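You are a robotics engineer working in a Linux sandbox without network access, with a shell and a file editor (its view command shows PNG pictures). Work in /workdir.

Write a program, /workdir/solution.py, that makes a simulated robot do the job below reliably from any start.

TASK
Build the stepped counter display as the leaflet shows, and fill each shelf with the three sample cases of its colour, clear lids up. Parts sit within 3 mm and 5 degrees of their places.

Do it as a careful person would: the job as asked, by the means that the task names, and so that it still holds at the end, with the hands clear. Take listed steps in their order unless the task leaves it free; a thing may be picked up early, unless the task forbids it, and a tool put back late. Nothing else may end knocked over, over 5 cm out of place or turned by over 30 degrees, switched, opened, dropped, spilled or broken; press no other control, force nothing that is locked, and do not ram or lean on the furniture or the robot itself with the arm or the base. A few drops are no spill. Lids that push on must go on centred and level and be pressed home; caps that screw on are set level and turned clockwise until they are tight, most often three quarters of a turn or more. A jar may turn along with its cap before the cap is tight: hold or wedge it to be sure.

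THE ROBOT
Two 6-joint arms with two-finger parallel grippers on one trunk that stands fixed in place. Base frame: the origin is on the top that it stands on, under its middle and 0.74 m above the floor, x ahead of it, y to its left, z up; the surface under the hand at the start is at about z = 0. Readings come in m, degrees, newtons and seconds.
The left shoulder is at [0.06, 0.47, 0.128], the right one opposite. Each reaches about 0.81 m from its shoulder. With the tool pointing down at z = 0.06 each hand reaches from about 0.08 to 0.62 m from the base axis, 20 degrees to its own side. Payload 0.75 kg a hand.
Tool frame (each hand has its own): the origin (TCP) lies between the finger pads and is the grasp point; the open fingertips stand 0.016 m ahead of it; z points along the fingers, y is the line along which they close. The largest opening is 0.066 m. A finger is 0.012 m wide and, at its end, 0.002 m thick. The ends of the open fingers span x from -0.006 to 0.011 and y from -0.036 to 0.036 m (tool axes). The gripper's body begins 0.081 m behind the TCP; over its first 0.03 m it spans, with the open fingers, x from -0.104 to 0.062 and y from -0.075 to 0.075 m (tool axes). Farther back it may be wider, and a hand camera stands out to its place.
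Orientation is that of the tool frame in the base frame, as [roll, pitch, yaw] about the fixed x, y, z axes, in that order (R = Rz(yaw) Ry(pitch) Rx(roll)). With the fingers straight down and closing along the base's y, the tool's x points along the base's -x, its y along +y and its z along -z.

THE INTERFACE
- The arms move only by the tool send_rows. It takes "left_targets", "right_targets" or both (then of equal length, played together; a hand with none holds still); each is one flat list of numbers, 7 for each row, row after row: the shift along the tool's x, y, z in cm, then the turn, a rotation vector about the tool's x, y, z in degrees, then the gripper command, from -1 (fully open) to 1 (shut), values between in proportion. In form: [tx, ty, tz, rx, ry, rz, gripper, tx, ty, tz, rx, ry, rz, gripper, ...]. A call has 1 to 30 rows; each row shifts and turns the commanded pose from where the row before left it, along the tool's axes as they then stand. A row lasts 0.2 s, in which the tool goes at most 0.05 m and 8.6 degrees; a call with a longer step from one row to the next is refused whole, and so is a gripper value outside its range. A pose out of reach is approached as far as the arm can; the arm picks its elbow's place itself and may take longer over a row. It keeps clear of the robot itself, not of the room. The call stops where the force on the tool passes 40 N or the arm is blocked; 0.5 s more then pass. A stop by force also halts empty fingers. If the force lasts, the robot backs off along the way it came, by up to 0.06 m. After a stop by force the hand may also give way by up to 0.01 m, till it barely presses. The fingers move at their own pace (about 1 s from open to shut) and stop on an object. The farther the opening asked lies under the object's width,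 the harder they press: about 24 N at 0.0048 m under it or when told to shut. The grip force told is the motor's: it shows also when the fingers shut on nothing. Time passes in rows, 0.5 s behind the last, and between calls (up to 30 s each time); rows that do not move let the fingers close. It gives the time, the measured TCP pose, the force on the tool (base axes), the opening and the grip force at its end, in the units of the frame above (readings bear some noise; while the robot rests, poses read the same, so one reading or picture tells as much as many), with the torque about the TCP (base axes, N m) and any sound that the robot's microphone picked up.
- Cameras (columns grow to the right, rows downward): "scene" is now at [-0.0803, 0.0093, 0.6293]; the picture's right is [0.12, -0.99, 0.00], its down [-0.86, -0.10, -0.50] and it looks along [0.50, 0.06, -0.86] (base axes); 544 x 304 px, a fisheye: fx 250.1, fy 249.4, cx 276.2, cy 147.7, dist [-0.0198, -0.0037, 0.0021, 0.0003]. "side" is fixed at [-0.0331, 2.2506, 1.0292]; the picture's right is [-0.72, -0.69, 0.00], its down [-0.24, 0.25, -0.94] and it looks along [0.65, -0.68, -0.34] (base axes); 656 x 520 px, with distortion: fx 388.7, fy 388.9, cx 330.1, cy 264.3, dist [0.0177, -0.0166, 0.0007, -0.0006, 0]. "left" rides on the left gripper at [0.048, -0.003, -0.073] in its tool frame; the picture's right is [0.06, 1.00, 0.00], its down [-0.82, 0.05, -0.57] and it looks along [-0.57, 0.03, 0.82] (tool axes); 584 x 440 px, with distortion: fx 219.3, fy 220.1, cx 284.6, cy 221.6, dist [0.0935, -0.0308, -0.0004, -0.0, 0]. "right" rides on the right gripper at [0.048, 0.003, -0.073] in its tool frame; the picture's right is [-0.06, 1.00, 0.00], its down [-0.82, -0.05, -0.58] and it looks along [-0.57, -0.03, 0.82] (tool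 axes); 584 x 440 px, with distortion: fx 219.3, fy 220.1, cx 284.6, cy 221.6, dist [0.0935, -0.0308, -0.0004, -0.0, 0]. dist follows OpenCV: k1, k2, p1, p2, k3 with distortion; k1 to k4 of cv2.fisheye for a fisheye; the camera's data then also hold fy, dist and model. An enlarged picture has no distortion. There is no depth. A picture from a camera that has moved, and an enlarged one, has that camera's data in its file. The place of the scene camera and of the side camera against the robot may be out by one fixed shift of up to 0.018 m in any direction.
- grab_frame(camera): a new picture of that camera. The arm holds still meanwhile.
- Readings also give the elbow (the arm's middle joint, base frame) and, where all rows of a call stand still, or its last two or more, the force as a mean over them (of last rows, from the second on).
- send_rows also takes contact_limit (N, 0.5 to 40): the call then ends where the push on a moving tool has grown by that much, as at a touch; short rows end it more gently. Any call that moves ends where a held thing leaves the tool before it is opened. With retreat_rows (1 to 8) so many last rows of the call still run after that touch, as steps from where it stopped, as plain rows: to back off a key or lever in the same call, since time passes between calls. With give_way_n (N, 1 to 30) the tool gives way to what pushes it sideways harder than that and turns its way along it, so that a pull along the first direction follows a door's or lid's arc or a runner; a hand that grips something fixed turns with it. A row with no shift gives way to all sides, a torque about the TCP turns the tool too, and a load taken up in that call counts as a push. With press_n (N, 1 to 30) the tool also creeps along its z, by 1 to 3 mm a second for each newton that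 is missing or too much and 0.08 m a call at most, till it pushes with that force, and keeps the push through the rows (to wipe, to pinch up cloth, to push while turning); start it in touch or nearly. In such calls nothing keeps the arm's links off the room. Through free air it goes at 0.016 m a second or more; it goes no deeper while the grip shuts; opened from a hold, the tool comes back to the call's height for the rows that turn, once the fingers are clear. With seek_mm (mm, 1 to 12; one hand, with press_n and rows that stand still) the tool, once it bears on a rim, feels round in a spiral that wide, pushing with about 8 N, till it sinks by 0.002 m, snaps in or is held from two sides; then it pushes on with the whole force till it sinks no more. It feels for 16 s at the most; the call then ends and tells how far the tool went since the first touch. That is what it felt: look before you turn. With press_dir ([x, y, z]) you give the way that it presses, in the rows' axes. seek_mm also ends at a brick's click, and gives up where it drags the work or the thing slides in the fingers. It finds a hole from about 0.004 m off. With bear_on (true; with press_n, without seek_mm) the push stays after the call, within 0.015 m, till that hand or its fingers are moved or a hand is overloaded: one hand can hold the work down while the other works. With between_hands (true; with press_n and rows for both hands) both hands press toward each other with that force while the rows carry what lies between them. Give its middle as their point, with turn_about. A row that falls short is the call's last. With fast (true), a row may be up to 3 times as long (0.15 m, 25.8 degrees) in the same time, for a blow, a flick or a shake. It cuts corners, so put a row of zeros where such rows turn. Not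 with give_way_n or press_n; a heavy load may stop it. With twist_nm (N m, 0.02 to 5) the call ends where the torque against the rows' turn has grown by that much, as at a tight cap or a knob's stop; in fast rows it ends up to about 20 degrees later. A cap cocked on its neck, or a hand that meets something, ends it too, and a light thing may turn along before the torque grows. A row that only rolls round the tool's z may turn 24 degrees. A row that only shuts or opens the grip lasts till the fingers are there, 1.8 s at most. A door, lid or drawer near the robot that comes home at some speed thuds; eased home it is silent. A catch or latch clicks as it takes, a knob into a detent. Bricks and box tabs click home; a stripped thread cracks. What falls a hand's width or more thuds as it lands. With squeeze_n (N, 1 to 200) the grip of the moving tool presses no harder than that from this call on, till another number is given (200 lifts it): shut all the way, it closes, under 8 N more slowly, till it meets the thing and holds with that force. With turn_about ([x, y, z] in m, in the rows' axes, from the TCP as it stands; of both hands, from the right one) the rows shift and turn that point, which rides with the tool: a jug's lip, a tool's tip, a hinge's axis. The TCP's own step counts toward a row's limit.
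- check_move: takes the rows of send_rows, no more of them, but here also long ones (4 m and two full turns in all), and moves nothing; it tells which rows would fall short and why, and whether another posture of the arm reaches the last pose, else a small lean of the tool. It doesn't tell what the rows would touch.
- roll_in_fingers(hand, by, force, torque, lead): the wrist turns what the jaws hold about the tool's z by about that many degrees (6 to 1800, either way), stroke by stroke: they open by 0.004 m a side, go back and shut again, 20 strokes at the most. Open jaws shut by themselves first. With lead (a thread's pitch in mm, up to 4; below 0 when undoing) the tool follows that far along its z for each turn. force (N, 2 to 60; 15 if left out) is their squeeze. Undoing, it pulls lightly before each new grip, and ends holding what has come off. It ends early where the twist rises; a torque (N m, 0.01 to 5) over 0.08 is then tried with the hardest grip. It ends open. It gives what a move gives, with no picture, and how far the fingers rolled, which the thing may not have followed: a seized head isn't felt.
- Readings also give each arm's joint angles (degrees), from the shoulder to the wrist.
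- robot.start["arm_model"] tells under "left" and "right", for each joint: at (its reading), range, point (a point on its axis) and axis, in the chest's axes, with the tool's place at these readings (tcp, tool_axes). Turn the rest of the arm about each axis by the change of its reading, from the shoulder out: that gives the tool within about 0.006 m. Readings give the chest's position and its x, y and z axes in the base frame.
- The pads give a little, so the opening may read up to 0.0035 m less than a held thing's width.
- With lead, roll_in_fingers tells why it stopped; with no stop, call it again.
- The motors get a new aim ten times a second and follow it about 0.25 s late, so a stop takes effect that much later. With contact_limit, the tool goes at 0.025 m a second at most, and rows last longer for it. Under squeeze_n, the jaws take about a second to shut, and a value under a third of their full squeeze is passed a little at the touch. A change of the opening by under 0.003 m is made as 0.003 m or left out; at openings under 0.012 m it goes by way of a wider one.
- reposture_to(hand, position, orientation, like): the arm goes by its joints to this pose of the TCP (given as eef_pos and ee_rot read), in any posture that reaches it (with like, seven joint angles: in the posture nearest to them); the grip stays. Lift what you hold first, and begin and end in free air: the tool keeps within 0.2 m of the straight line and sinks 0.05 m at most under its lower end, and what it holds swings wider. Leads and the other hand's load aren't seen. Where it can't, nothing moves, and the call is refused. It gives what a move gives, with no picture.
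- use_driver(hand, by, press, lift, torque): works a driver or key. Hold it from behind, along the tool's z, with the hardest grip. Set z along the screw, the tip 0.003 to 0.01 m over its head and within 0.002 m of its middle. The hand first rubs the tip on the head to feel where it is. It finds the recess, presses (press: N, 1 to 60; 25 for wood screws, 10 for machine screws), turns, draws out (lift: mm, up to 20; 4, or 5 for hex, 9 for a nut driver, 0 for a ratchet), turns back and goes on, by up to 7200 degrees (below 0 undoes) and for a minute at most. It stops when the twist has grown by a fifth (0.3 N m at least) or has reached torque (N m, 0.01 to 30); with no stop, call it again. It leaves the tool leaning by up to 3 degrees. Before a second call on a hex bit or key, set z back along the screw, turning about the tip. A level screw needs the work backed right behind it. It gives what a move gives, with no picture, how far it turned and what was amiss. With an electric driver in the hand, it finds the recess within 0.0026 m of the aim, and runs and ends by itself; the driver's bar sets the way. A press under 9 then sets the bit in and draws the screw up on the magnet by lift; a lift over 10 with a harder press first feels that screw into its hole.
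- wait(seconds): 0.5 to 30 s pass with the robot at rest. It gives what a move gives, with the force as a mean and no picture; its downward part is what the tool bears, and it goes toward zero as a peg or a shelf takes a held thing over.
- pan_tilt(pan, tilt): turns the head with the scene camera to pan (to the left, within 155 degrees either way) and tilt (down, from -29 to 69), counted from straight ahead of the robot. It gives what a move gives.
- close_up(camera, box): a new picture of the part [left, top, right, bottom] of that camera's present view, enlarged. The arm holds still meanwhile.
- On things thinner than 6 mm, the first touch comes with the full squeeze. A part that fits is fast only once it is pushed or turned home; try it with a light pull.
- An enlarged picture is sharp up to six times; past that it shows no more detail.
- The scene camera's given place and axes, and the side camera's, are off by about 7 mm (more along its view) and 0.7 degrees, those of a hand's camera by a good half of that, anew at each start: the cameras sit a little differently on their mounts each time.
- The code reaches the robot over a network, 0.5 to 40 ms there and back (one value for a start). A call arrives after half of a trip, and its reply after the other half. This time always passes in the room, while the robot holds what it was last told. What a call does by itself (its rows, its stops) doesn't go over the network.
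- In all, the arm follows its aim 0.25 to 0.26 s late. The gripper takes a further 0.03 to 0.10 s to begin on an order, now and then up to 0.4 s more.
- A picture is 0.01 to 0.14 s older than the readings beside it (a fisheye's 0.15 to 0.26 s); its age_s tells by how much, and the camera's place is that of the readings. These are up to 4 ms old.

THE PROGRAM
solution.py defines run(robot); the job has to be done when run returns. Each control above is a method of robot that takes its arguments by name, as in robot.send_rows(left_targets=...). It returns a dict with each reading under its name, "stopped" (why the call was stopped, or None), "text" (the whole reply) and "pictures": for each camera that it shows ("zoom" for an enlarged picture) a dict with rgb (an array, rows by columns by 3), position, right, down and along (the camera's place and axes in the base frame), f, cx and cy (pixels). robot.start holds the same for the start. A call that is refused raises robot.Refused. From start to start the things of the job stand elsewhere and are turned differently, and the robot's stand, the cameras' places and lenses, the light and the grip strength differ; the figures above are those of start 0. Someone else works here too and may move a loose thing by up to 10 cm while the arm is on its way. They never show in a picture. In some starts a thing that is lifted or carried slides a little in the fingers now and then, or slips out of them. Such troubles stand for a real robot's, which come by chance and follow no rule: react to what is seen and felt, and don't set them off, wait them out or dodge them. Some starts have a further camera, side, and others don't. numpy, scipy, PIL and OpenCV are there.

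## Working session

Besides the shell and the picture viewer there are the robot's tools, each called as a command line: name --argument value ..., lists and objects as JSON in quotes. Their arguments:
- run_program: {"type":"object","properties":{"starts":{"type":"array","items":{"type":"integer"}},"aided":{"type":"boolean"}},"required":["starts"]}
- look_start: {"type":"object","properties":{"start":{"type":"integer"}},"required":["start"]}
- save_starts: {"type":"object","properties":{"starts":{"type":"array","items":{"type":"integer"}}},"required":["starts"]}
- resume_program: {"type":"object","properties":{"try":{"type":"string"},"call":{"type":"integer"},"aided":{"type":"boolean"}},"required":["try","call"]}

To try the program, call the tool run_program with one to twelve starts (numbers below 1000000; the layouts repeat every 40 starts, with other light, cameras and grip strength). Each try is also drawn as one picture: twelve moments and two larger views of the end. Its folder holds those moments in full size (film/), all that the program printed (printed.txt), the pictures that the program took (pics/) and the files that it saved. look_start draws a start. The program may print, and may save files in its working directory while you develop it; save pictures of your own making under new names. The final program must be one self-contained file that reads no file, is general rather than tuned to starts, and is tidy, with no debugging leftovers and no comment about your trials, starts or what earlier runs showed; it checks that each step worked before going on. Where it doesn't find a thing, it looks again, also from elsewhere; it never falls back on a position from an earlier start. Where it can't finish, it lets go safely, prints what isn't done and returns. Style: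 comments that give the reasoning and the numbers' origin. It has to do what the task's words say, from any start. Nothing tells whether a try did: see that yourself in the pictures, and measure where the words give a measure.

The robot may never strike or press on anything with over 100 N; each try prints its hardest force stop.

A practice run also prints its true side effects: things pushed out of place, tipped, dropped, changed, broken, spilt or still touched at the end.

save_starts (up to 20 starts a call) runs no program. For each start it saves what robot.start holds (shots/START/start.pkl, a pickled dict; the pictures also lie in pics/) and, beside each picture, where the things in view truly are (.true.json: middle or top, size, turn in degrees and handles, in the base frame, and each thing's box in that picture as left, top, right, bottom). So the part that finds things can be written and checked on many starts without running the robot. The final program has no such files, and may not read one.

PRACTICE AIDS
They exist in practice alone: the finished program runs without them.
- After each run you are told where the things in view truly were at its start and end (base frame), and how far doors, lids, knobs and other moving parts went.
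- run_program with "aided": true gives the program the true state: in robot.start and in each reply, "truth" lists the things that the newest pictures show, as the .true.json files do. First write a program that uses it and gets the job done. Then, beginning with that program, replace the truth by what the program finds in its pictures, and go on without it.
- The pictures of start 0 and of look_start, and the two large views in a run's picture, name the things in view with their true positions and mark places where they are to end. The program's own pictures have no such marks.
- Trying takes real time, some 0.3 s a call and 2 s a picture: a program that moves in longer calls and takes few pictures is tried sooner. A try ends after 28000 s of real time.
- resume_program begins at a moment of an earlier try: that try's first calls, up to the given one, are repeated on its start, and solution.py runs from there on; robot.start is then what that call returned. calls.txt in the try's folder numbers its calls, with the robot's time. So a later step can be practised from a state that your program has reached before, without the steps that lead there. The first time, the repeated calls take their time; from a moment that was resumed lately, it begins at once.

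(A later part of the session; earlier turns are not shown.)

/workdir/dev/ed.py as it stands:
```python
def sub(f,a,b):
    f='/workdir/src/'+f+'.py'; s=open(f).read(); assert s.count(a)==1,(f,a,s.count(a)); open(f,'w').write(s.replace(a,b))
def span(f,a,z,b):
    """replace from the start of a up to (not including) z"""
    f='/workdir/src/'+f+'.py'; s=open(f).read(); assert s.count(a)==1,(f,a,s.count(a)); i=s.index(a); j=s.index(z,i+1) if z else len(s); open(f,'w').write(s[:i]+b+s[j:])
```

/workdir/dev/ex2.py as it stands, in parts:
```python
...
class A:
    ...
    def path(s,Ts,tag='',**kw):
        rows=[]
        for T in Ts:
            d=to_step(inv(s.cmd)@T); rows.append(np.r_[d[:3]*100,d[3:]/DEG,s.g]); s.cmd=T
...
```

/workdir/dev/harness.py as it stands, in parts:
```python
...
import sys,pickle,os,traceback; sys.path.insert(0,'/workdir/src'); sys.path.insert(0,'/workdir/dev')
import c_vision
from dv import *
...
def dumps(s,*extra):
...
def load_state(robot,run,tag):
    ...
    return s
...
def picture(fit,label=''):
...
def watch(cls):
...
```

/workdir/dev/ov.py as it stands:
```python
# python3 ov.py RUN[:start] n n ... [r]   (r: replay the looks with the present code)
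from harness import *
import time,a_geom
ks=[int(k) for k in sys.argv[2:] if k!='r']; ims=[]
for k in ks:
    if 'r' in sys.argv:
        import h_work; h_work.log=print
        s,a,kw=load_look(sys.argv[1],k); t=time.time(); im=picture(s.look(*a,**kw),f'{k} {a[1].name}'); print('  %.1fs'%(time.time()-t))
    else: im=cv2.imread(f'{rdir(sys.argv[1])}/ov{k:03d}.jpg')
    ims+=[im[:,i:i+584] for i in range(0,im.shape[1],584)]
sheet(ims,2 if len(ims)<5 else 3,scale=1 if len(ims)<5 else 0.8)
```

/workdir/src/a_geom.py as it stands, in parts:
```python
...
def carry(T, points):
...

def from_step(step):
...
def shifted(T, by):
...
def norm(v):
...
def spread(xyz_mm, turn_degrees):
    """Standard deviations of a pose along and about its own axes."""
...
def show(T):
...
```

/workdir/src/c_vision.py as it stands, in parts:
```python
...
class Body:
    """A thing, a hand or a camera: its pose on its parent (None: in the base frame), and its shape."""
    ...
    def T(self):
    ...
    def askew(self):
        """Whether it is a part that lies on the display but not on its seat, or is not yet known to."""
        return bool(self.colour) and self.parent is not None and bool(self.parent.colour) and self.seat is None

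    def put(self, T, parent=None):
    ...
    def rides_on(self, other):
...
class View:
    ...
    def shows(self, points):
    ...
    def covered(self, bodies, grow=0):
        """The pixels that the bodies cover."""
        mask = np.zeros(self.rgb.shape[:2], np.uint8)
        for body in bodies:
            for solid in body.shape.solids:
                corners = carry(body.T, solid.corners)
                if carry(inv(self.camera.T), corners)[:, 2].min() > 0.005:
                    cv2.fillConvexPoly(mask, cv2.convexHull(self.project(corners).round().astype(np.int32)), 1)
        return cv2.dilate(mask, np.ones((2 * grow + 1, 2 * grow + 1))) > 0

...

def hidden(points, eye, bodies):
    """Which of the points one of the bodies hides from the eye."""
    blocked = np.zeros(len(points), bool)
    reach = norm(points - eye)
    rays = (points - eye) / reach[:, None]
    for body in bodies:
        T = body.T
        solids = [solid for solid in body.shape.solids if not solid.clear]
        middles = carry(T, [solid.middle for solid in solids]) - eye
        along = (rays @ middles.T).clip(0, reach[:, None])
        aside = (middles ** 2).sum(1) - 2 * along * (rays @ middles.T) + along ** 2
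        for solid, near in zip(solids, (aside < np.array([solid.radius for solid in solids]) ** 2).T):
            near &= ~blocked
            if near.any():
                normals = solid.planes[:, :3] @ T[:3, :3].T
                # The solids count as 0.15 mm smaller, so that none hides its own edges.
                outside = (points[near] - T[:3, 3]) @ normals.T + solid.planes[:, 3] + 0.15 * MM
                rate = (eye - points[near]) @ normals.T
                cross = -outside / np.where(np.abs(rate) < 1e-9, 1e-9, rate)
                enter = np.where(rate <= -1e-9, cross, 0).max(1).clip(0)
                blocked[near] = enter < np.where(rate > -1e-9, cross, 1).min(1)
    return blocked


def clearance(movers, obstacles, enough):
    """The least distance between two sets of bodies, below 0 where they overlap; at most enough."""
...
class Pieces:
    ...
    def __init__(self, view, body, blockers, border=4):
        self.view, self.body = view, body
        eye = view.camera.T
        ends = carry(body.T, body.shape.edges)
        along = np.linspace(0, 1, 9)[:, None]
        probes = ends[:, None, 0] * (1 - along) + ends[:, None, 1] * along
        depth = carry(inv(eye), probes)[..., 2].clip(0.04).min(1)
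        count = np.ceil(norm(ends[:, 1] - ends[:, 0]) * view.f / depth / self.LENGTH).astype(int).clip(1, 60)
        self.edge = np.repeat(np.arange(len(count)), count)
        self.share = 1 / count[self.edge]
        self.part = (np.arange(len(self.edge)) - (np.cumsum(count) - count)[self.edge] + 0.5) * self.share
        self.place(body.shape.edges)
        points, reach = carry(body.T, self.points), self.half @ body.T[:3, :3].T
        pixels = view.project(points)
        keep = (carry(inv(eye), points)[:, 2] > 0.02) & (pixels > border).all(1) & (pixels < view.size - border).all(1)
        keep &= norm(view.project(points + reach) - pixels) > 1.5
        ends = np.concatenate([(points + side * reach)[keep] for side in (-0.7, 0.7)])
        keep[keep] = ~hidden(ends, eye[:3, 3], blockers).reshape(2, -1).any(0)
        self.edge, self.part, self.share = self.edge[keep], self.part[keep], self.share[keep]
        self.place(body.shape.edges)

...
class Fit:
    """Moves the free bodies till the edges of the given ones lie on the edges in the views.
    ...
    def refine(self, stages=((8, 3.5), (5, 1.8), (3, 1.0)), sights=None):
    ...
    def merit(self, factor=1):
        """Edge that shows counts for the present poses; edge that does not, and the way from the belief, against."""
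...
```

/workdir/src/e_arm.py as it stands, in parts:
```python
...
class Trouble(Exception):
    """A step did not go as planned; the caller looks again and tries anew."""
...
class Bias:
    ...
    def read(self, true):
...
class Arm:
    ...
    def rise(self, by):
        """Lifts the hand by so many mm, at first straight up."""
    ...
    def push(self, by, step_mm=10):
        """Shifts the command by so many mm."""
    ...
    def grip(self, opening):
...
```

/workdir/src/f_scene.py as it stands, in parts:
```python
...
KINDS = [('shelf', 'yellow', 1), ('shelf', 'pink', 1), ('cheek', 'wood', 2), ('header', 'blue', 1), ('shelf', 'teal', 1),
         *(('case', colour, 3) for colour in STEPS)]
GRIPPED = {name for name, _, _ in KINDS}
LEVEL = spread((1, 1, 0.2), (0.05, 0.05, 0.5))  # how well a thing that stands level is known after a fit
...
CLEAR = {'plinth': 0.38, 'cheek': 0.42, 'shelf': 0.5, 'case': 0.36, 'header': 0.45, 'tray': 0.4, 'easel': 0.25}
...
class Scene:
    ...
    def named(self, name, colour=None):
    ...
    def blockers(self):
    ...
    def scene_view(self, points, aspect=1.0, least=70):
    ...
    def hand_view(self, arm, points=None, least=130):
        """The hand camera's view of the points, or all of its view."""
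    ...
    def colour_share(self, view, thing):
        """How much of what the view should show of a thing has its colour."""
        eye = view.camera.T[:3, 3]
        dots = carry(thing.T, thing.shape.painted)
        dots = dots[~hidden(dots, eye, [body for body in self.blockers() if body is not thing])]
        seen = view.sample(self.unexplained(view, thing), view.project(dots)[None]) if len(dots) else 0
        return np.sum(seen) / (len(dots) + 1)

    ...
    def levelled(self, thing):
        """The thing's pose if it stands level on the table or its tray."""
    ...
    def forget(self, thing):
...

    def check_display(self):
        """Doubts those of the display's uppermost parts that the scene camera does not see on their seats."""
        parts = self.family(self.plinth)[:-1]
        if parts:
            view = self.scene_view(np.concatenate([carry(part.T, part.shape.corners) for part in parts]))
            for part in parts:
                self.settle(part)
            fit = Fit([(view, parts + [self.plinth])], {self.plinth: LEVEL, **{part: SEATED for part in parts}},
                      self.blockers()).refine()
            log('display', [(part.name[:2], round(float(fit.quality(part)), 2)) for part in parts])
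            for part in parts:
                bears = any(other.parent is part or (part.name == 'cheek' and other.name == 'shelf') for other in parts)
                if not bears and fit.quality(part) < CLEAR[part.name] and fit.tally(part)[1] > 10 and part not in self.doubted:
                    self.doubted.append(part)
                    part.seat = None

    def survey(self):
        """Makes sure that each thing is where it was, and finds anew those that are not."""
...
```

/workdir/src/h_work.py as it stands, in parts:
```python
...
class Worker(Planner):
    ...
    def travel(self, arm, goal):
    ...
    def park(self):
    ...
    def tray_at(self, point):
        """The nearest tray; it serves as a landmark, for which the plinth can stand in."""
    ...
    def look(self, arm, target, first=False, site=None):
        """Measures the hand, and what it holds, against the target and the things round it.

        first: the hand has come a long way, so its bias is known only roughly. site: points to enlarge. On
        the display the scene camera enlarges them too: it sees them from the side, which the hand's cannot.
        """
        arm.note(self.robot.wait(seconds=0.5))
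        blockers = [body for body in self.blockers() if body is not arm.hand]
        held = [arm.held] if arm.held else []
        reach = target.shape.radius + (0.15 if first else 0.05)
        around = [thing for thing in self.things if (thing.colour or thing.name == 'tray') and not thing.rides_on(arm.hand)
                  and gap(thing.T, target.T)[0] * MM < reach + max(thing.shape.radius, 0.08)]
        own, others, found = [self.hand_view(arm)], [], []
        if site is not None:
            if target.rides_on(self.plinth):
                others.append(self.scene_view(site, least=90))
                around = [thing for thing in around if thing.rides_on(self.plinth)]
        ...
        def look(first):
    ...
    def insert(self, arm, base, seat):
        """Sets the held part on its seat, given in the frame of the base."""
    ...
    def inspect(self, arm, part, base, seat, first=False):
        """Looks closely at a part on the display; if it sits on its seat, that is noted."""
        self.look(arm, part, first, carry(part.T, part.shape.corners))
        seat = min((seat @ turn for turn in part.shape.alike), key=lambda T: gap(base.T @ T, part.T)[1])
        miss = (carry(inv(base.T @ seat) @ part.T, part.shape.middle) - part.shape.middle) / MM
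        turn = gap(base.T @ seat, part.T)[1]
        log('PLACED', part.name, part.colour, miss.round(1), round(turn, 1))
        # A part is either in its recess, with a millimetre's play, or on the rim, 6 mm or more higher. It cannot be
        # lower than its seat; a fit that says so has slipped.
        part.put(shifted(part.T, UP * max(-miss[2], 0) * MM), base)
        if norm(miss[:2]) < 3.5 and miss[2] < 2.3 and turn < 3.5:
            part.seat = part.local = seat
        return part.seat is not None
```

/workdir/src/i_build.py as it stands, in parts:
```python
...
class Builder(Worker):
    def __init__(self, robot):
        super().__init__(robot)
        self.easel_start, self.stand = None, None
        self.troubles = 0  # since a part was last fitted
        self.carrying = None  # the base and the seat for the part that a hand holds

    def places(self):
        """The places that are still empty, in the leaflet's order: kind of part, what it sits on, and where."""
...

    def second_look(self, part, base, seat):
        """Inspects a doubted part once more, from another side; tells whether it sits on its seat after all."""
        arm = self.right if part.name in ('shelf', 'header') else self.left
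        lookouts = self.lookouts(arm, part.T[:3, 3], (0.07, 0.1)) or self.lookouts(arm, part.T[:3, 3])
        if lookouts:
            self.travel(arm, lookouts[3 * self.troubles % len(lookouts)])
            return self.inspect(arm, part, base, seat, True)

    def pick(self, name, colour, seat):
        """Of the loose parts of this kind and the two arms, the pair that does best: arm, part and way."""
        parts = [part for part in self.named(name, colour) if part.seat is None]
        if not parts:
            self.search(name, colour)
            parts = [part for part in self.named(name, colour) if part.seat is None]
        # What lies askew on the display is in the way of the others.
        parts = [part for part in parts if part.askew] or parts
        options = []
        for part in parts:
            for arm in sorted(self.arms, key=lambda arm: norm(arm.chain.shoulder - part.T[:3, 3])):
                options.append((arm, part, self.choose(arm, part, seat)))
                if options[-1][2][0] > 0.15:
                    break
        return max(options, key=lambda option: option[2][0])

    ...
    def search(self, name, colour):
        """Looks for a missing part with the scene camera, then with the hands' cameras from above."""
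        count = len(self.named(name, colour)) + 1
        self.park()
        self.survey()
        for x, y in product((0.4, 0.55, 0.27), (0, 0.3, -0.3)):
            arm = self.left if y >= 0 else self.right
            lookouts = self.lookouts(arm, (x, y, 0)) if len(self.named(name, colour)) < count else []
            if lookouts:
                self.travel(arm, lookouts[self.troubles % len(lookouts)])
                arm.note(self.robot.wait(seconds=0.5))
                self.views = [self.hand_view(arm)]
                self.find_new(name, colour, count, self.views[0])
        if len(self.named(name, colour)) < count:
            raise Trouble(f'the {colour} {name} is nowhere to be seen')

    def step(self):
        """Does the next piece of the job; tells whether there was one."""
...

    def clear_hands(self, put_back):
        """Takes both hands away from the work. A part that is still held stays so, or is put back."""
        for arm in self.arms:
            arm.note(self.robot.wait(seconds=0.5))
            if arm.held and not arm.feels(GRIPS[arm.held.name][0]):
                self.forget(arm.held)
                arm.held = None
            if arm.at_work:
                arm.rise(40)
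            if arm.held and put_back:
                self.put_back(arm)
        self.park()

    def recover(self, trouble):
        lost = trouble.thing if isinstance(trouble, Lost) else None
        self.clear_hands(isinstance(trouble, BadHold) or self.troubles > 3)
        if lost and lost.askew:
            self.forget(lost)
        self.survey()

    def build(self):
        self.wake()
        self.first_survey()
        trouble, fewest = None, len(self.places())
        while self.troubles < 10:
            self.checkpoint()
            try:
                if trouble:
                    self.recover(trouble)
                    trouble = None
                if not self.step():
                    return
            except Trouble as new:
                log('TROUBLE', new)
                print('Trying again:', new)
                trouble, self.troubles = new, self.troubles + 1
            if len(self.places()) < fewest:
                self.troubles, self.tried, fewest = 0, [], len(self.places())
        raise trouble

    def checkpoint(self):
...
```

```bash
cd /workdir; dev/lg 48:6 . 150 | awk '/STATE 12 /{f=1} /STATE 20 /{exit} f' | grep -v "^refind.* $\|^look\|  seen\|^at\|^opening\|^lifted\|^display" | head -60; cd dev; python3 ov.py 48:6 59 94
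```

```text
STATE 12 call 686
find case pink [506.2   6.1   0. ] 63 q0.08 c0.00
find case pink [497.6   5.4   0. ] 64 q0.10 c0.00
TROUBLE the left arm stopped: stopped in row 1 (left hand): the force on the tool passed its limit at 40 N (the readings are from after the stop); the
STATE 13 call 731
find case pink [517.4  11.8  -0. ] 26 q0.36 c0.00
find case pink [512.9  12.5   0. ] 47 q0.00 c0.00
find case pink [239.3  21.6  -0. ] 88 q0.43 c0.00
TROUBLE the left arm stopped: stopped in row 1 (left hand): the force on the tool passed its limit at 40 N (the readings are from after the stop); the
STATE 14 call 784
  lower [-0.5 -0.8 4.1] [-0.4 -1.0 2.3] [-0.5 -0.3 1.5] [-0.4 -0.4 1.4] [-0.4 -0.4 1.3] [-0.4 -0.5 1.3] [-0.2 -0.5 1.2]
find case pink [233.7  25.6   0. ] 33 q0.21 c0.00
find case pink [236.7  14.9   0. ] 78 q0.45 c0.00
find case pink [505.1   6.9  -0. ] 47 q0.06 c0.00
FILL case pink [0.0 54.0 4.0] left 0.82 [534.2 278.6 4.0 0.0 0.0 82.0] [-0.0 -1.7 27.5 122.0 122.0 -10.7]
TROUBLE the left arm stopped: stopped in row 1 (left hand): the force on the tool passed its limit at 40 N (the readings are from after the stop); the
STATE 15 call 877
  lower [0.3 -0.2 10.9] [0.4 -0.0 8.7] [0.2 -0.0 6.8] [0.2 0.0 4.7] [0.4 -0.0 3.1] [0.2 -0.5 1.0] [0.5 0.0 -0.1]
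find case pink [514.6  10.6   0. ] 47 q0.00 c0.00
find case pink [508.3  11.7  -0. ] 54 q0.10 c0.00
FILL case pink [0.0 54.0 4.0] left 0.82 [534.9 278.3 4.0 0.0 0.0 83.3] [1.7 -0.0 27.5 0.0 170.0 -0.0]
TROUBLE the case is not where it was
STATE 16 call 915
find case pink [522.5  13.1   0. ] 24 q0.00 c0.00
find case pink [516.4  13.1   0. ] 47 q0.00 c0.00
FILL case pink [0.0 54.0 4.0] left 0.82 [475.1 273.7 4.0 0.0 0.0 84.5] [-1.7 0.0 27.5 -179.3 0.0 15.7]
TROUBLE the left arm stopped: stopped in row 1 (left hand): the force on the tool passed its limit at 40 N (the readings are from after the stop); the
STATE 17 call 976
  lower [-0.6 0.3 10.5] [-0.9 0.1 9.4] [-0.7 -0.2 7.4] [-0.9 -0.2 4.6] [-0.7 0.2 2.8] [-0.6 1.0 0.7]
find case pink [522.7  13.3   0. ] 21 q0.14 c0.00
find case pink [514.8  12.5   0. ] 47 q0.00 c0.00
FILL case pink [0.0 54.0 4.0] left 0.82 [474.2 272.7 4.0 0.0 0.0 79.0] [1.7 -0.0 27.5 0.0 170.0 -0.0]
  lower [3.9 0.6 10.6] [4.2 0.8 9.7] [4.5 1.1 9.5] [5.0 1.5 9.0] [5.5 1.8 7.9] [5.5 1.9 6.6] [5.6 2.0 6.2]
  lower [2.2 1.1 16.7] [2.6 1.1 16.6] [3.3 1.1 16.3] [3.4 1.2 16.3] [3.9 1.4 16.0] [4.2 1.7 15.7] [4.9 2.0 15.5]
  lower [1.9 1.0 17.4] [2.3 1.1 17.4] [2.3 1.0 17.6] [2.9 1.0 17.6] [3.5 1.0 17.3] [4.1 1.1 17.1] [4.7 1.5 17.2]
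  lower [1.7 -0.4 18.0] [1.8 -0.3 18.0] [1.9 -0.2 17.9] [2.5 0.6 17.6] [2.9 1.1 17.5] [3.3 1.5 17.0] [3.7 1.7 16.9]
  lower [2.1 0.6 17.6] [2.8 0.6 17.5] [3.2 0.8 17.6] [3.4 0.7 17.5] [3.8 0.8 17.2] [4.1 1.1 17.0] [4.4 1.2 16.6]
TROUBLE the case is not where it was
STATE 18 call 1221
  lower [0.2 -0.0 19.6] [0.3 0.1 17.6] [0.2 0.2 16.7] [0.2 -0.2 16.5] [0.2 -0.9 16.5] [0.1 -1.5 16.2] [0.3 -2.1 15.9]
find case pink [475.7 258.1   4. ] -28 q0.44 c0.51
find case pink [467.7 246.1   4. ] -36 q0.38 c0.53
find case pink [528.9  13.9   0. ] 20 q0.10 c0.00
FILL case pink [0.0 54.0 4.0] left 0.74 [607.4 217.6 4.0 0.0 0.0 81.8] [-0.0 -1.7 27.5 122.0 122.0 -10.7]
  lower [0.5 -1.7 12.0] [-0.8 -1.3 8.8] [-1.2 0.1 4.9] [-1.0 -0.3 5.0] [-0.8 -0.3 3.2] [-0.3 -0.5 1.8] [-0.2 -0.5 -0.0]
PLACED case pink [-0.1 -0.4  0.3] 0.3
STATE 19 call 1309
FILL case pink [0.0 -54.0 4.0] left 0.63 [475.7 258.1 4.0 0.0 0.0 -28.3] [0.0 0.2 27.6 -119.3 119.3 15.7]
TROUBLE the case is not where it was
```

View /workdir/dev/v/t.png

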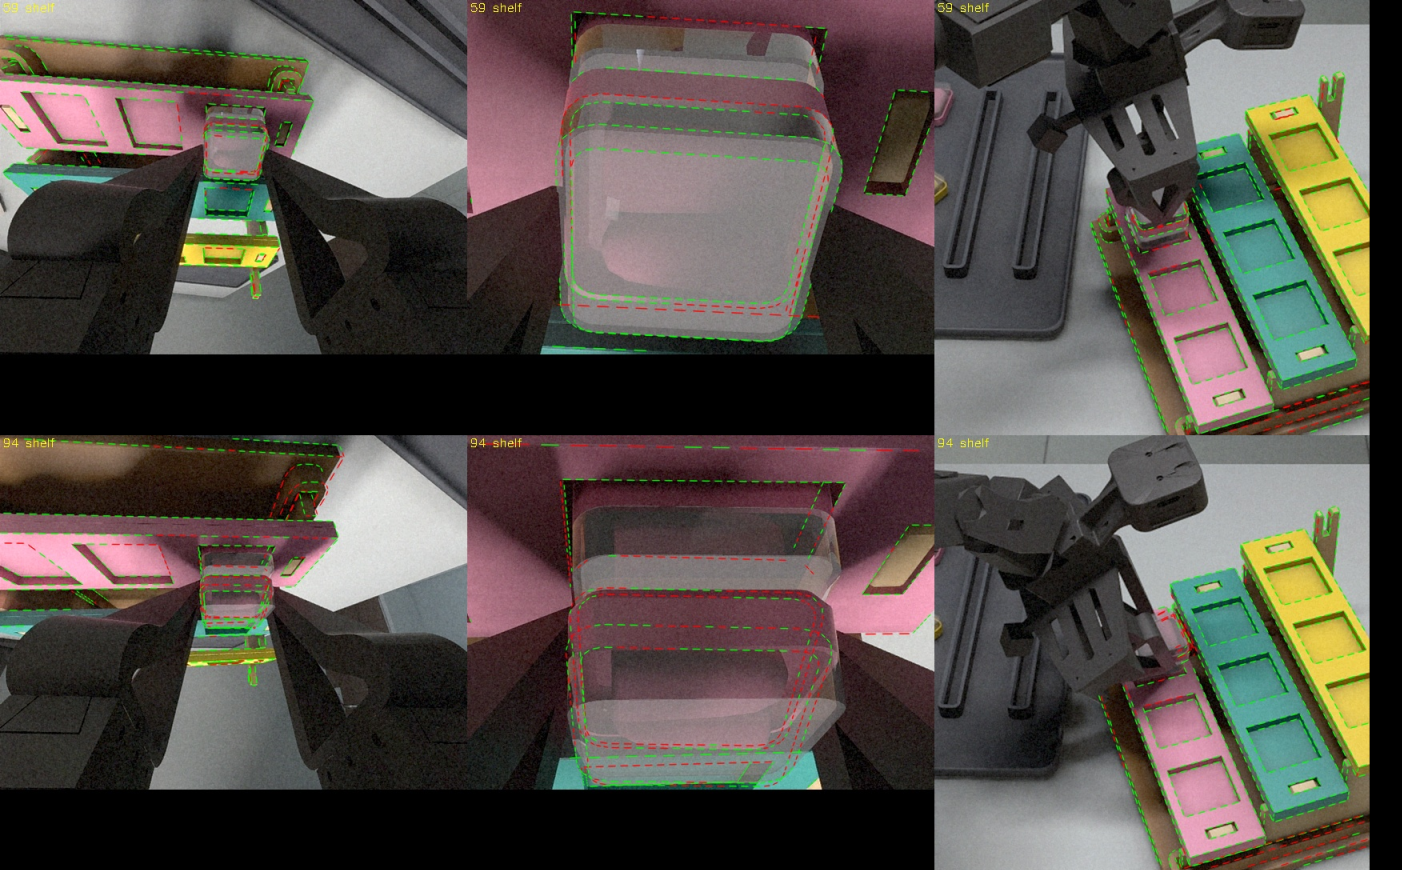

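```bash
cd /workdir/dev; cp -r ../src /tmp/src_048; PYTHONPATH=. python3 - <<'E'
from ed import *
sub('c_vision','''        """Whether it is a part that lies on the display but not on its seat, or is not yet known to."""
        return bool(self.colour) and self.parent is not None and bool(self.parent.colour) and self.seat is None''',
'''        """Whether it is a part that lies anyhow on another thing: not on a seat, or not yet known to be."""
        return bool(self.colour and self.parent and self.parent.shape) and self.seat is None''')
sub('f_scene',"GRIPPED = {name for name, _, _ in KINDS}","GRIPPED = {name: count for name, _, count in KINDS}")
sub('f_scene','''    def check_display(self):''','''    def resting(self, part):
        """The part's pose after it has sunk straight down onto what is under it."""
        ghost = Body(part.name, part.shape, part.T)
        while ghost.T[2, 3] > 0.002 and (room := clearance([ghost], self.things, 0.01)) > -0.001:
            ghost.local = shifted(ghost.T, -UP * max(room, 0.002))
        return ghost.T

    def match_fallen(self, part, rest, views):
        """Fits a part that may have bounced and tipped from its pose at rest, and tells how much of its edge shows."""
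        random = np.random.default_rng(0)
        # Each turn moves its corners by about 5 mm, that about the upright by twice as much.
        turns = 0.005 / norm(np.ptp(part.shape.corners, axis=0) / 2 * (1 - np.eye(3))) * (1, 1, 2)
        steps = random.normal(size=(500, 6)) * np.r_[0.015, 0.015, 0.008, turns] * random.random((500, 1)) ** 0.5
        starts = [[rest @ from_step(step)] for step in steps]
        fit = Fit([(view, [part]) for view in views], {part: spread(15, 8)}, self.blockers() + [part])
        results = []
        for view in views:
            taken = view.covered(self.named(part.name))
            radius = 0.03 * view.f / norm(rest[:3, 3] - view.camera.T[:3, 3])
            fit.search(view, [part], radius, starts, paint=~taken, keep=10,
                       judge=lambda: fit.refine().quality() * (clearance([part], self.things, 0) > -0.003))
            results.append((fit.refine().merit(), fit.quality(), part.local))
        _, quality, part.local = max(results, key=lambda result: result[0])
        self.last_fit = fit.refine()
        return quality

    def check_display(self):''')
sub('h_work','''        # A part is either in its recess, with a millimetre's play, or on the rim, 6 mm or more higher. It cannot be
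        # lower than its seat; a fit that says so has slipped.
        part.put(shifted(part.T, UP * max(-miss[2], 0) * MM), base)
        if norm(miss[:2]) < 3.5 and miss[2] < 2.3 and turn < 3.5:
            part.seat = part.local = seat
        return part.seat is not None''','''        # A part is either in its recess, with a millimetre's play, or on the rim, 6 mm or more higher. It cannot be
        # lower than its seat; a fit that says so has slipped.
        if norm(miss[:2]) < 10:
            part.put(shifted(part.T, UP * max(-miss[2], 0) * MM), base)
        if norm(miss[:2]) < 3.5 and miss[2] < 2.3 and turn < 3.5:
            part.seat = part.local = seat
        return part.seat is not None''')
sub('i_build','''        self.carrying = None  # the base and the seat for the part that a hand holds
''','''        self.carrying = None  # the base and the seat for the part that a hand holds
        self.stray = None  # a part that has gone missing, with its last known pose
''')
span('i_build','''    def second_look(self''','''    def pick(self''','''    def look_out(self, point, distances):
        """Takes a free hand to where its camera sees the point, from another side after each trouble; gives its arm."""
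        for arm in sorted(self.arms, key=lambda arm: norm(arm.chain.shoulder - point)):
            lookouts = [] if arm.held else self.lookouts(arm, point, distances)
            if lookouts:
                self.travel(arm, lookouts[3 * self.troubles % len(lookouts)])
                return arm

    def second_look(self, part, base, seat):
        """Inspects a doubted part once more; tells whether it sits on its seat after all."""
        arm = self.look_out(part.T[:3, 3], (0.07, 0.1, 0.15))
        return arm and self.inspect(arm, part, base, seat, True)

    def locate(self, part):
        """Looks closely round the place where a part was last, as it may lie there tilted or on the display."""
        rest = self.resting(part)
        arm = self.look_out(carry(rest, part.shape.middle), (0.11, 0.15, 0.19))
        if not arm:
            return
        under = min([self.plinth, self.tray_at(rest[:3, 3])], key=lambda thing: gap(thing.T, rest)[0] * MM - thing.shape.radius)
        self.look(arm, under, True)
        around = np.concatenate([carry(rest, part.shape.corners) + by for by in product((-0.04, 0.04), (-0.04, 0.04), (0,))])
        quality = self.match_fallen(part, rest, [self.hand_view(arm, around), self.scene_view(around)])
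        log('fallen', part.name, round(quality, 2), show(inv(rest) @ part.T), show(part.T))
        if quality > CLEAR[part.name] + 0.1:
            part.put(part.T, under if max(gap(part.T, self.levelled(part))) > 2 else None)
            self.things.append(part)

''')
sub('i_build','''            arm = self.left if y >= 0 else self.right
            lookouts = self.lookouts(arm, (x, y, 0)) if len(self.named(name, colour)) < count else []
            if lookouts:
                self.travel(arm, lookouts[self.troubles % len(lookouts)])
''','''            arm = len(self.named(name, colour)) < count and self.look_out((x, y, 0), (0.15, 0.19))
            if arm:
''')
sub('i_build','''                self.forget(arm.held)
                arm.held = None
''','''                self.lose(arm.held)
                arm.held = None
''')
sub('i_build','''    def clear_hands(self, put_back):''','''    def lose(self, part):
        self.forget(part)
        part.put(part.T)
        self.stray = part

    def clear_hands(self, put_back):''')
span('i_build','''    def recover(self, trouble):''','''    def build(self):''','''    def recover(self, trouble):
        """Gets the hands clear and finds out how things lie now."""
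        lost = trouble.thing if isinstance(trouble, Lost) else None
        if lost and lost.name in GRIPPED and lost.seat is None and not any(arm.held is lost for arm in self.arms):
            self.lose(lost)
        self.clear_hands(isinstance(trouble, BadHold) or self.troubles > 3)
        self.survey()
        if self.stray:
            name, colour = self.stray.name, self.stray.colour
            # The survey takes all things to stand level. One that it finds at the old place needs a closer look.
            for twin in self.named(name, colour):
                if twin.parent is None and norm((twin.T - self.stray.T)[:2, 3]) < 0.008:
                    self.forget(twin)
            if len(self.named(name, colour)) < GRIPPED[name]:
                self.locate(Body(name, self.stray.shape, self.stray.T, colour=colour))
                self.park()
                self.survey()
            if len(self.named(name, colour)) == GRIPPED[name]:
                self.stray = None

''')
E
grep -n "tried\|def renew" harness.py; cat >> harness.py <<'E'
_renew=renew
def renew(s):
    for k,v in dict(tried=[],stray=None).items():
        if not hasattr(s,k): setattr(s,k,v)
    return _renew(s)
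def go_on(s,steps,trouble=None):
    """the build loop, for so many steps"""
    from e_arm import Trouble
    fewest=len(s.places())
    for _ in range(steps):
        s.checkpoint()
        try:
            if trouble: s.recover(trouble); trouble=None
            if not s.step(): break
        except Trouble as new: log('TROUBLE',new); print('T:',str(new)[:70]); trouble=new; s.troubles+=1
        if len(s.places())<fewest: s.troubles,s.tried,fewest=0,[],len(s.places())
    print('places left',len(s.places()))
E
dev=1; ./lg 48:6 "STATE|TROUBLE|FILL" 90 | sed -n '14,24p'; sed -n 1,8p ../src/g_plan.py >/dev/null
cat > ../solution.py <<'E'
import sys; sys.path.insert(0,'/workdir/dev')
from harness import *
import i_build
from i_build import *
watch(Builder)
loc=Builder.locate
def locate(s,p):
    try: loc(s,p)
    finally:
        if s.last_fit: cv2.imwrite(f'fallen{s.robot.n}.jpg',picture(s.last_fit))
Builder.locate=locate
@guarded
def run(robot):
    s=load_state(robot,'48:6',12); go_on(s,2,Trouble('x'))
E
```

```text
62:def renew(s):
STATE 8 call 527
FILL shelf yellow [-44.0 0.0 77.0] right 0.41 [639.8 -343.2 4.0 0.0 -0.0 -177.0] [0.0 29.8
STATE 9 call 546
FILL shelf yellow [-44.0 0.0 77.0] right 0.73 [568.4 -347.7 4.0 -0.0 -0.0 -177.3] [0.0 4.5
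STATE 10 call 595
FILL case pink [0.0 54.0 4.0] left 0.82 [449.3 335.3 4.0 0.0 0.0 5.8] [-0.0 -1.7 27.5 122.
TROUBLE the left arm stopped: stopped in row 7 (left hand): the held thing left the tool; 
STATE 11 call 621
FILL case pink [0.0 54.0 4.0] left 0.82 [533.9 279.4 4.0 0.0 0.0 81.6] [-1.7 0.0 27.5 -179
TROUBLE the left arm stopped: stopped in row 1 (left hand): the force on the tool passed i
STATE 12 call 686
```

```bash
cd /workdir; sed -i "s/'48:6',12/'48:6',11/" solution.py
```

```text
(no output)
```

resume_program --try "048_start6" --call 621

```text
start 6: the program ran to its end; ended at 926 s after 127 calls; force stops 0; side effects: none; picture: runs/049_start6/film.png
truly, at the start (base frame, m): display plinth middle [0.523, -0.034, 0.011], turned -90.0 degrees; stepped cheek middle [0.539, 0.135, 0.055], turned 89.0 degrees; stepped cheek middle [0.54, 0.183, 0.055], turned 89.0 degrees; display shelf middle [0.576, -0.333, 0.009], turned 93.0 degrees; sample case middle [0.542, 0.293, 0.013], turned 82.0 degrees; sample case middle [0.616, 0.232, 0.013], turned 82.0 degrees; sample case middle [0.457, 0.349, 0.013], turned 96.0 degrees; display shelf middle [0.502, -0.338, 0.009], turned 93.0 degrees; sample case middle [0.618, 0.352, 0.013], turned 92.0 degrees; sample case middle [0.466, 0.235, 0.013], turned 92.0 degrees; sample case middle [0.362, 0.289, 0.009], turned -158.0 degrees; display shelf middle [0.65, -0.329, 0.009], turned 93.0 degrees; sample case middle [0.604, 0.295, 0.013], turned 107.0 degrees; sample case middle [0.522, 0.371, 0.013], turned 14.0 degrees; sample case middle [0.525, 0.225, 0.013], turned -127.0 degrees; header sign middle [0.441, -0.341, 0.042], turned 93.0 degrees
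truly, at the end (base frame, m): display plinth middle [0.431, -0.03, 0.011], turned 19.0 degrees; stepped cheek middle [0.348, -0.059, 0.06], turned -161.0 degrees; stepped cheek middle [0.514, -0.001, 0.06], turned -161.0 degrees; display shelf middle [0.412, 0.026, 0.038], turned -161.0 degrees; sample case middle [0.36, 0.008, 0.046], turned 109.0 degrees; sample case middle [0.616, 0.232, 0.013], turned 82.0 degrees; sample case middle [0.463, 0.043, 0.046], turned 109.0 degrees; display shelf middle [0.428, -0.022, 0.06], turned -161.0 degrees; sample case middle [0.618, 0.352, 0.013], turned 92.0 degrees; sample case middle [0.466, 0.235, 0.013], turned 92.0 degrees; sample case middle [0.362, 0.289, 0.009], turned -158.0 degrees; display shelf middle [0.445, -0.072, 0.082], turned 19.0 degrees; sample case middle [0.604, 0.296, 0.013], turned 107.0 degrees; sample case middle [0.522, 0.371, 0.013], turned 13.0 degrees; sample case middle [0.525, 0.225, 0.013], turned -127.0 degrees; header sign middle [0.441, -0.341, 0.042], turned 93.0 degrees
places left 8
```

```bash
cd /workdir; dev/lg 49 . 150 | grep -v "^refind.* $\|^at\|^opening\|^lifted\|^display" | head -30; ls runs/049_start6/fallen*
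```

```text
STATE 12 call 621
look left plinth q0.89 all0.81 [[297 297]]  by [-0.2 -0.2 -0.6 -0.1 0.1 -0.0] 
fallen case 0.46 [-12.1 6.8 12.7 -0.9 -5.9 2.2] [438.7 30.7 53.6 0.3 -5.9 21.3]
FILL case pink [0.0 54.0 4.0] left 0.82 [438.9 30.8 53.4 0.4 -5.9 21.1] [-0.0 -1.7 27.5 122.0 122.0 -10.7]
look left case q0.38 all0.79 [[344 344] [216 216] [27 43]]  by [0.0 -0.9 0.3 -0.1 0.1 0.1] 
PLACED case pink [-7.3  4.1 13.2] 5.1
look left case q0.62 all0.78 [[316 316] [220 220] [20 98]]  by [-0.2 -0.6 0.4 -0.0 0.1 -0.0] 
look left case q0.60 all0.77 [[321 321] [215 215] [115 115]]  by [0.3 -0.4 0.0 -0.0 -0.0 -0.0] 
look left shelf q0.89 all0.82 [[272 272] [92 138] [196 196]] held0.67 by [-0.1 -0.1 0.4 -0.0 -0.0 -0.0] [-0.7 -0.2 0.2 -0.2 0.0 0.4]
  seen [-0.0 1.5 49.1 -0.0 -0.3 0.0]
look left shelf q0.89 all0.79 [[297 297] [158 158] [174 174]] held0.67 by [0.2 -0.4 0.1 -0.1 -0.0 -0.0] [-0.7 -0.2 0.1 -0.2 -0.0 0.4]
  seen [-0.7 -0.7 15.1 -0.4 0.1 -0.1]
  lower [-0.1 0.2 9.1] [0.1 -0.4 7.8] [-0.4 -0.3 6.5] [-0.2 -0.9 5.4] [-0.8 0.6 0.9] [-0.6 0.1 0.8] [-0.5 -0.2 0.5]
look left shelf q0.81 all0.77 [[301 301] [147 147] [158 158]] held0.64 by [-0.3 0.6 0.2 0.2 0.1 0.1] [-0.7 -0.2 -0.0 -0.1 0.0 0.3]
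  seen [0.1 -0.4 0.6 -0.8 0.0 0.2]
look left case q0.62 all0.77 [[304 304] [187 187] [83 144]]  by [0.1 -0.4 -0.3 -0.2 -0.1 -0.1] 
PLACED case pink [-0.4 -0.4  0.3] 0.3
STATE 13 call 701
FILL case pink [0.0 -54.0 4.0] left 0.82 [533.9 279.6 4.0 0.0 0.0 81.8] [-1.7 0.0 27.5 -179.3 0.0 15.7]
look left case q0.72 all0.74 [[133 133]]  by [-0.4 0.0 0.4 -0.0 -0.0 -0.1] 
look left case q0.74 all0.75 [[146 146]]  by [0.0 0.1 0.5 -0.1 -0.1 -0.1] 
look left shelf q0.84 all0.75 [[240 240] [22 121] [186 186]] held0.64 by [0.1 -0.4 0.1 -0.2 -0.0 0.1] [0.5 -0.1 4.6 0.3 1.1 0.0]
  seen [-0.0 0.5 46.4 0.1 -0.9 -0.4]
look left shelf q0.72 all0.70 [[214 214] [145 146] [182 182]] held0.64 by [-0.0 0.4 0.4 0.1 0.0 0.1] [0.4 -0.0 4.6 0.2 1.0 0.0]
  seen [-1.1 -1.2 15.0 -0.0 0.3 -0.0]
  lower [1.0 0.4 10.4] [0.9 0.4 8.9] [-0.5 0.0 7.8] [-1.2 0.3 7.5] [-2.3 0.0 6.3] [-0.0 0.3 1.7] [0.4 0.8 -0.1]
look left shelf q0.65 all0.64 [[193 193] [109 109] [166 166]] held0.54 by [-0.2 0.0 -0.4 -0.1 -0.0 -0.1] [0.6 -0.1 4.3 0.3 1.2 0.0]
  seen [0.5 0.7 0.6 0.1 0.1 0.2]
look left case q0.56 all0.67 [[216 216] [199 199] [120 120]]  by [0.1 -0.5 0.9 -0.3 -0.3 -0.1] 
PLACED case pink [-0.4  0.2 -0.8] 0.9
runs/049_start6/fallen637.jpg
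```

View /workdir/runs/049_start6/fallen637.jpg

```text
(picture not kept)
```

```bash
cd /workdir/dev; PYTHONPATH=. python3 - <<'E'
from ed import *
sub('c_vision','''def hidden(points, eye, bodies):
    """Which of the points one of the bodies hides from the eye."""
    blocked = np.zeros(len(points), bool)
''','''def hidden(points, camera, bodies):
    """Which of the points one of the bodies hides from the camera; the hand that carries it hides none."""
    blocked, eye = np.zeros(len(points), bool), camera.T[:3, 3]
''')
sub('c_vision','''    for body in bodies:
        T = body.T
        solids''','''    for body in (body for body in bodies if not camera.rides_on(body)):
        T = body.T
        solids''')
sub('c_vision',"hidden(ends, eye[:3, 3], blockers)","hidden(ends, view.camera, blockers)")
sub('f_scene','''        eye = view.camera.T[:3, 3]
        dots = carry(thing.T, thing.shape.painted)
        dots = dots[~hidden(dots, eye,''','''        dots = carry(thing.T, thing.shape.painted)
        dots = dots[~hidden(dots, view.camera,''')
sub('h_work',"        blockers = [body for body in self.blockers() if body is not arm.hand]\n","        blockers = self.blockers()\n")
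E
cat rel.py
```

```text
# rel.py RUN:start ... : replays all saved looks; prints those whose result changes
from harness import *
import h_work,time,re
from e_arm import *
for run in sys.argv[1:]:
    L=open(rdir(run)+'/log.txt').read().split('   ov ')[1:]; t=time.time(); n=0
    for l in L:
        k=int(l.split()[0]); old=l.split('\n')[1]
        if not old.startswith('look'): continue
        out=[]; h_work.log=lambda *a:out.append(' '.join(map(str,a)))
        s,a,kw=load_look(run,k); n+=1
        try: s.look(*a,**kw)
        except Lost: pass
        new=out[-1]; by=lambda x:np.array(eval(re.findall(r'by (\[[^\]]*\])',x)[0]))
        if np.abs(by(old)-by(new))[:3].max()>1.5: print(run,k,re.sub(r'\[\[.*\]\]','',old).replace(', ',' '),'\n    ->',re.sub(r'\[\[.*\]\]','',new).replace(', ',' ')[9:])
    print(run,n,'looks',round(time.time()-t),'s')
```

```bash
cd /workdir/dev; (python3 rel.py 48:17 48:19 | cut -c1-170 > /tmp/r1 &) ; python3 rel.py 48:13 48:18 | cut -c1-170; sleep 20; cat /tmp/r1
cat > drops.py <<'E'
import sys; sys.path.insert(0,'/workdir/dev')
from harness import *
import i_build
from i_build import *
watch(Builder)
loc=Builder.locate
def locate(s,p):
    b=dumps(s,(p,),{}); tape=[]; note=s.robot.n
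    mf=s.match_fallen
    def w(part,rest,views):
        del s.match_fallen
        pickle.dump(dumps(s,part,rest,views),open(f'fallen{note}.pkl','wb'))
        q=mf(part,rest,views); cv2.imwrite(f'fallen{note}.jpg',picture(s.last_fit,f'{note} {q:.2f}')); s.last_fit=None; return q
    s.match_fallen=w
    try: loc(s,p)
    finally: s.__dict__.pop('match_fallen',None)
Builder.locate=locate
rng=np.random.default_rng(1); done=set(); low=Builder.lower; KINDS_DROPPED=('shelf','case'); SIG=5
def lower(s,arm,aim,depth):
    k=len(s.places())
    if k in done or arm.held.name not in KINDS_DROPPED: return low(s,arm,aim,depth)
    done.add(k); by=np.r_[rng.normal(size=2)*SIG,rng.uniform(8,30)]; log('DROP',by.round(1))
    arm.push((0,0,by[2]+8)); arm.push((*by[:2],0)); arm.grip(min(66,GRIPS[arm.held.name][0]+16)); arm.rise(30); arm.grip(0); arm.held.put(shifted(arm.held.T,-UP*0.03),arm.pads)
    raise Trouble('dropped')
Builder.lower=lower
E
./lg 48:17 "STATE|FILL" 60 | sed -n '5,12p'
```

```text
48:13 102 looks 145 s
48:18 102 looks 152 s
48:17 98 looks 141 s
48:19 7 look left plinth q0.68 all0.67  held0.64 by [8.3 2.8 0.4 0.3 0.0 1.2] [-0.4 -0.0 0.1 -0.4 0.1 0.0] 
    ->  plinth q0.73 all0.70  held0.64 by [8.7 -0.8 -6.0 0.8 0.7 0.5] [-0.3 0.0 -0.0 -0.6 0.1 0.1]
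48:19 104 looks 164 s
FILL cheek wood [0.0 88.0 9.0] left 0.93 [525.2 136.8 3.9 0.
STATE 4 call 208
STATE 5 call 268
FILL shelf pink [60.0 0.0 33.0] right 0.56 [547.7 -372.8 4.0
STATE 6 call 322
FILL shelf teal [8.0 0.0 55.0] right 0.6 [474.3 -362.6 4.0 0
STATE 7 call 373
FILL shelf yellow [-44.0 0.0 77.0] right 0.69 [621.4 -383.6 
```

```bash
cd /workdir; cat > solution.py <<'E'
import sys; sys.path.insert(0,'/workdir/dev')
from drops import *
@guarded
def run(robot):
    s=load_state(robot,'48:17',5); go_on(s,34)
E
dev/lg 48:19 . 170 | sed -n '/FILL cheek/,/PLACED/p' | head -12
```

```text
FILL cheek wood [0.0 -88.0 9.0] left 0.97 [554.9 189.7 4.0 0.0 0.0 1.9] [-22.8 0.0 58.5 0.0 172.0 0.0]
look left cheek q0.70 all0.63 [[50 100]]  by [3.3 -7.3 -0.3 -0.5 -0.2 -1.3] 
look left cheek q0.77 all0.65 [[110 110]]  by [-0.3 0.1 -0.1 0.1 0.2 0.2] 
at cheek [0.1 0.0 -0.2 0.3 0.2 0.1]
opening 4.7
lifted 4.7 [554.0 190.6 37.4 -0.1 -0.0 1.7]
look left plinth q0.68 all0.67 [[128 130] [58 58] [40 71]] held0.64 by [8.3 2.8 0.4 0.3 0.0 1.2] [-0.4 -0.0 0.1 -0.4 0.1 0.0]
  seen [-2.1 -1.3 38.4 0.3 -3.3 -0.3]
look left plinth q0.68 all0.66 [[120 120] [51 54] [71 72]] held0.61 by [-0.1 -0.1 -0.8 0.0 0.0 0.0] [-0.4 -0.1 0.4 -0.2 0.0 0.0]
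  seen [4.4 -0.2 27.2 -0.1 -3.3 -0.2]
  lower [0.9 0.4 12.1] [2.3 0.6 12.1] [1.1 0.5 8.2] [1.1 0.4 7.2] [-0.4 0.4 3.4] [-0.8 0.3 1.1] [-1.0 0.0 -0.7]
  hooked [-4.6 -0.5 1.7 0.0 -0.2 -0.4]
```

resume_program --try "048_start17" --call 268

```text
start 17: the program ran to its end; ended at 426 s after 52 calls; force stops 0; side effects: none; picture: runs/050_start17/film.png
truly, at the start (base frame, m): display plinth middle [0.544, -0.079, 0.011], turned 148.0 degrees; stepped cheek middle [0.53, 0.137, 0.055], turned 90.0 degrees; stepped cheek middle [0.53, 0.185, 0.055], turned 90.0 degrees; display shelf middle [0.552, -0.372, 0.009], turned 82.0 degrees; sample case middle [0.53, 0.295, 0.013], turned 83.0 degrees; sample case middle [0.605, 0.235, 0.013], turned 83.0 degrees; sample case middle [0.476, 0.374, 0.013], turned 106.0 degrees; display shelf middle [0.479, -0.362, 0.009], turned 82.0 degrees; sample case middle [0.61, 0.377, 0.013], turned -76.0 degrees; sample case middle [0.455, 0.235, 0.013], turned 93.0 degrees; sample case middle [0.428, 0.297, 0.013], turned -21.0 degrees; display shelf middle [0.626, -0.382, 0.009], turned 82.0 degrees; sample case middle [0.364, 0.257, 0.009], turned 131.0 degrees; sample case middle [0.53, 0.355, 0.013], turned 88.0 degrees; sample case middle [0.605, 0.295, 0.013], turned 88.0 degrees; header sign middle [0.418, -0.353, 0.042], turned 82.0 degrees
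truly, at the end (base frame, m): display plinth middle [0.432, -0.036, 0.011], turned 41.0 degrees; stepped cheek middle [0.366, -0.094, 0.06], turned -139.0 degrees; stepped cheek middle [0.498, 0.022, 0.06], turned -139.0 degrees; display shelf middle [0.395, 0.012, 0.048], turned 41.0 degrees; sample case middle [0.53, 0.295, 0.013], turned 83.0 degrees; sample case middle [0.605, 0.235, 0.013], turned 83.0 degrees; sample case middle [0.476, 0.374, 0.013], turned 106.0 degrees; display shelf middle [0.479, -0.362, 0.009], turned 82.0 degrees; sample case middle [0.61, 0.377, 0.013], turned -76.0 degrees; sample case middle [0.455, 0.235, 0.013], turned 93.0 degrees; sample case middle [0.428, 0.297, 0.013], turned -21.0 degrees; display shelf middle [0.626, -0.382, 0.009], turned 82.0 degrees; sample case middle [0.364, 0.257, 0.009], turned 131.0 degrees; sample case middle [0.53, 0.355, 0.013], turned 88.0 degrees; sample case middle [0.605, 0.295, 0.013], turned 88.0 degrees; header sign middle [0.418, -0.353, 0.042], turned 82.0 degrees
T: dropped
line 83, in go_on
    if trouble: s.recover(trouble); trouble=None
                ~~~~~~~~~^^^^^^^^^
  File "/workdir/src/i_build.py", line 224, in recover
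    self.locate(Body(name, self.stray.shape, self.stray.T, colour=colour))
    ~~~~~~~~~~~^^^^^^^^^^^^^^^^^^^^^^^^^^^^^^^^^^^^^^^^^^^^^^^^^^^^^^^^^^^
  File "/workdir/dev/drops.py", line 15, in locate
    try: loc(s,p)
         ~~~^^^^^
  File "/workdir/src/i_build.py", line 112, in locate
    self.look(arm, under, True)
    ~~~~~~~~~^^^^^^^^^^^^^^^^^^
  File "/workdir/dev/harness.py", line 49, in wrapped
    K[0]+=1; self.last_fit=None; b=dumps(self,a,k); self.robot.tape=[]; log('   ov',K[0],'after call',self.robot.n)
                                   ~~~~~^^^^^^^^^^
  File "/workdir/dev/harness.py", line 23, in dumps
    b=pickle.dumps((s,*extra)); s.views=views; return b
AttributeError: Can't get local object 'locate.<locals>.w'
```

```bash
cd /workdir/dev; python3 - <<'E'
s=open('drops.py').read()
i=s.index('loc=Builder.locate'); j=s.index('rng=')
s=s[:i]+'''mf=Builder.match_fallen
def match_fallen(s,part,rest,views):
    note=s.robot.n; open(f'fallen{note}.pkl','wb').write(dumps(s,part,rest,views))
    q=mf(s,part,rest,views); cv2.imwrite(f'fallen{note}.jpg',picture(s.last_fit,f'{note} {q:.2f}')); s.last_fit=None; return q
Builder.match_fallen=match_fallen
'''+s[j:]
open('drops.py','w').write(s)
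E
```

```text
(no output)
```

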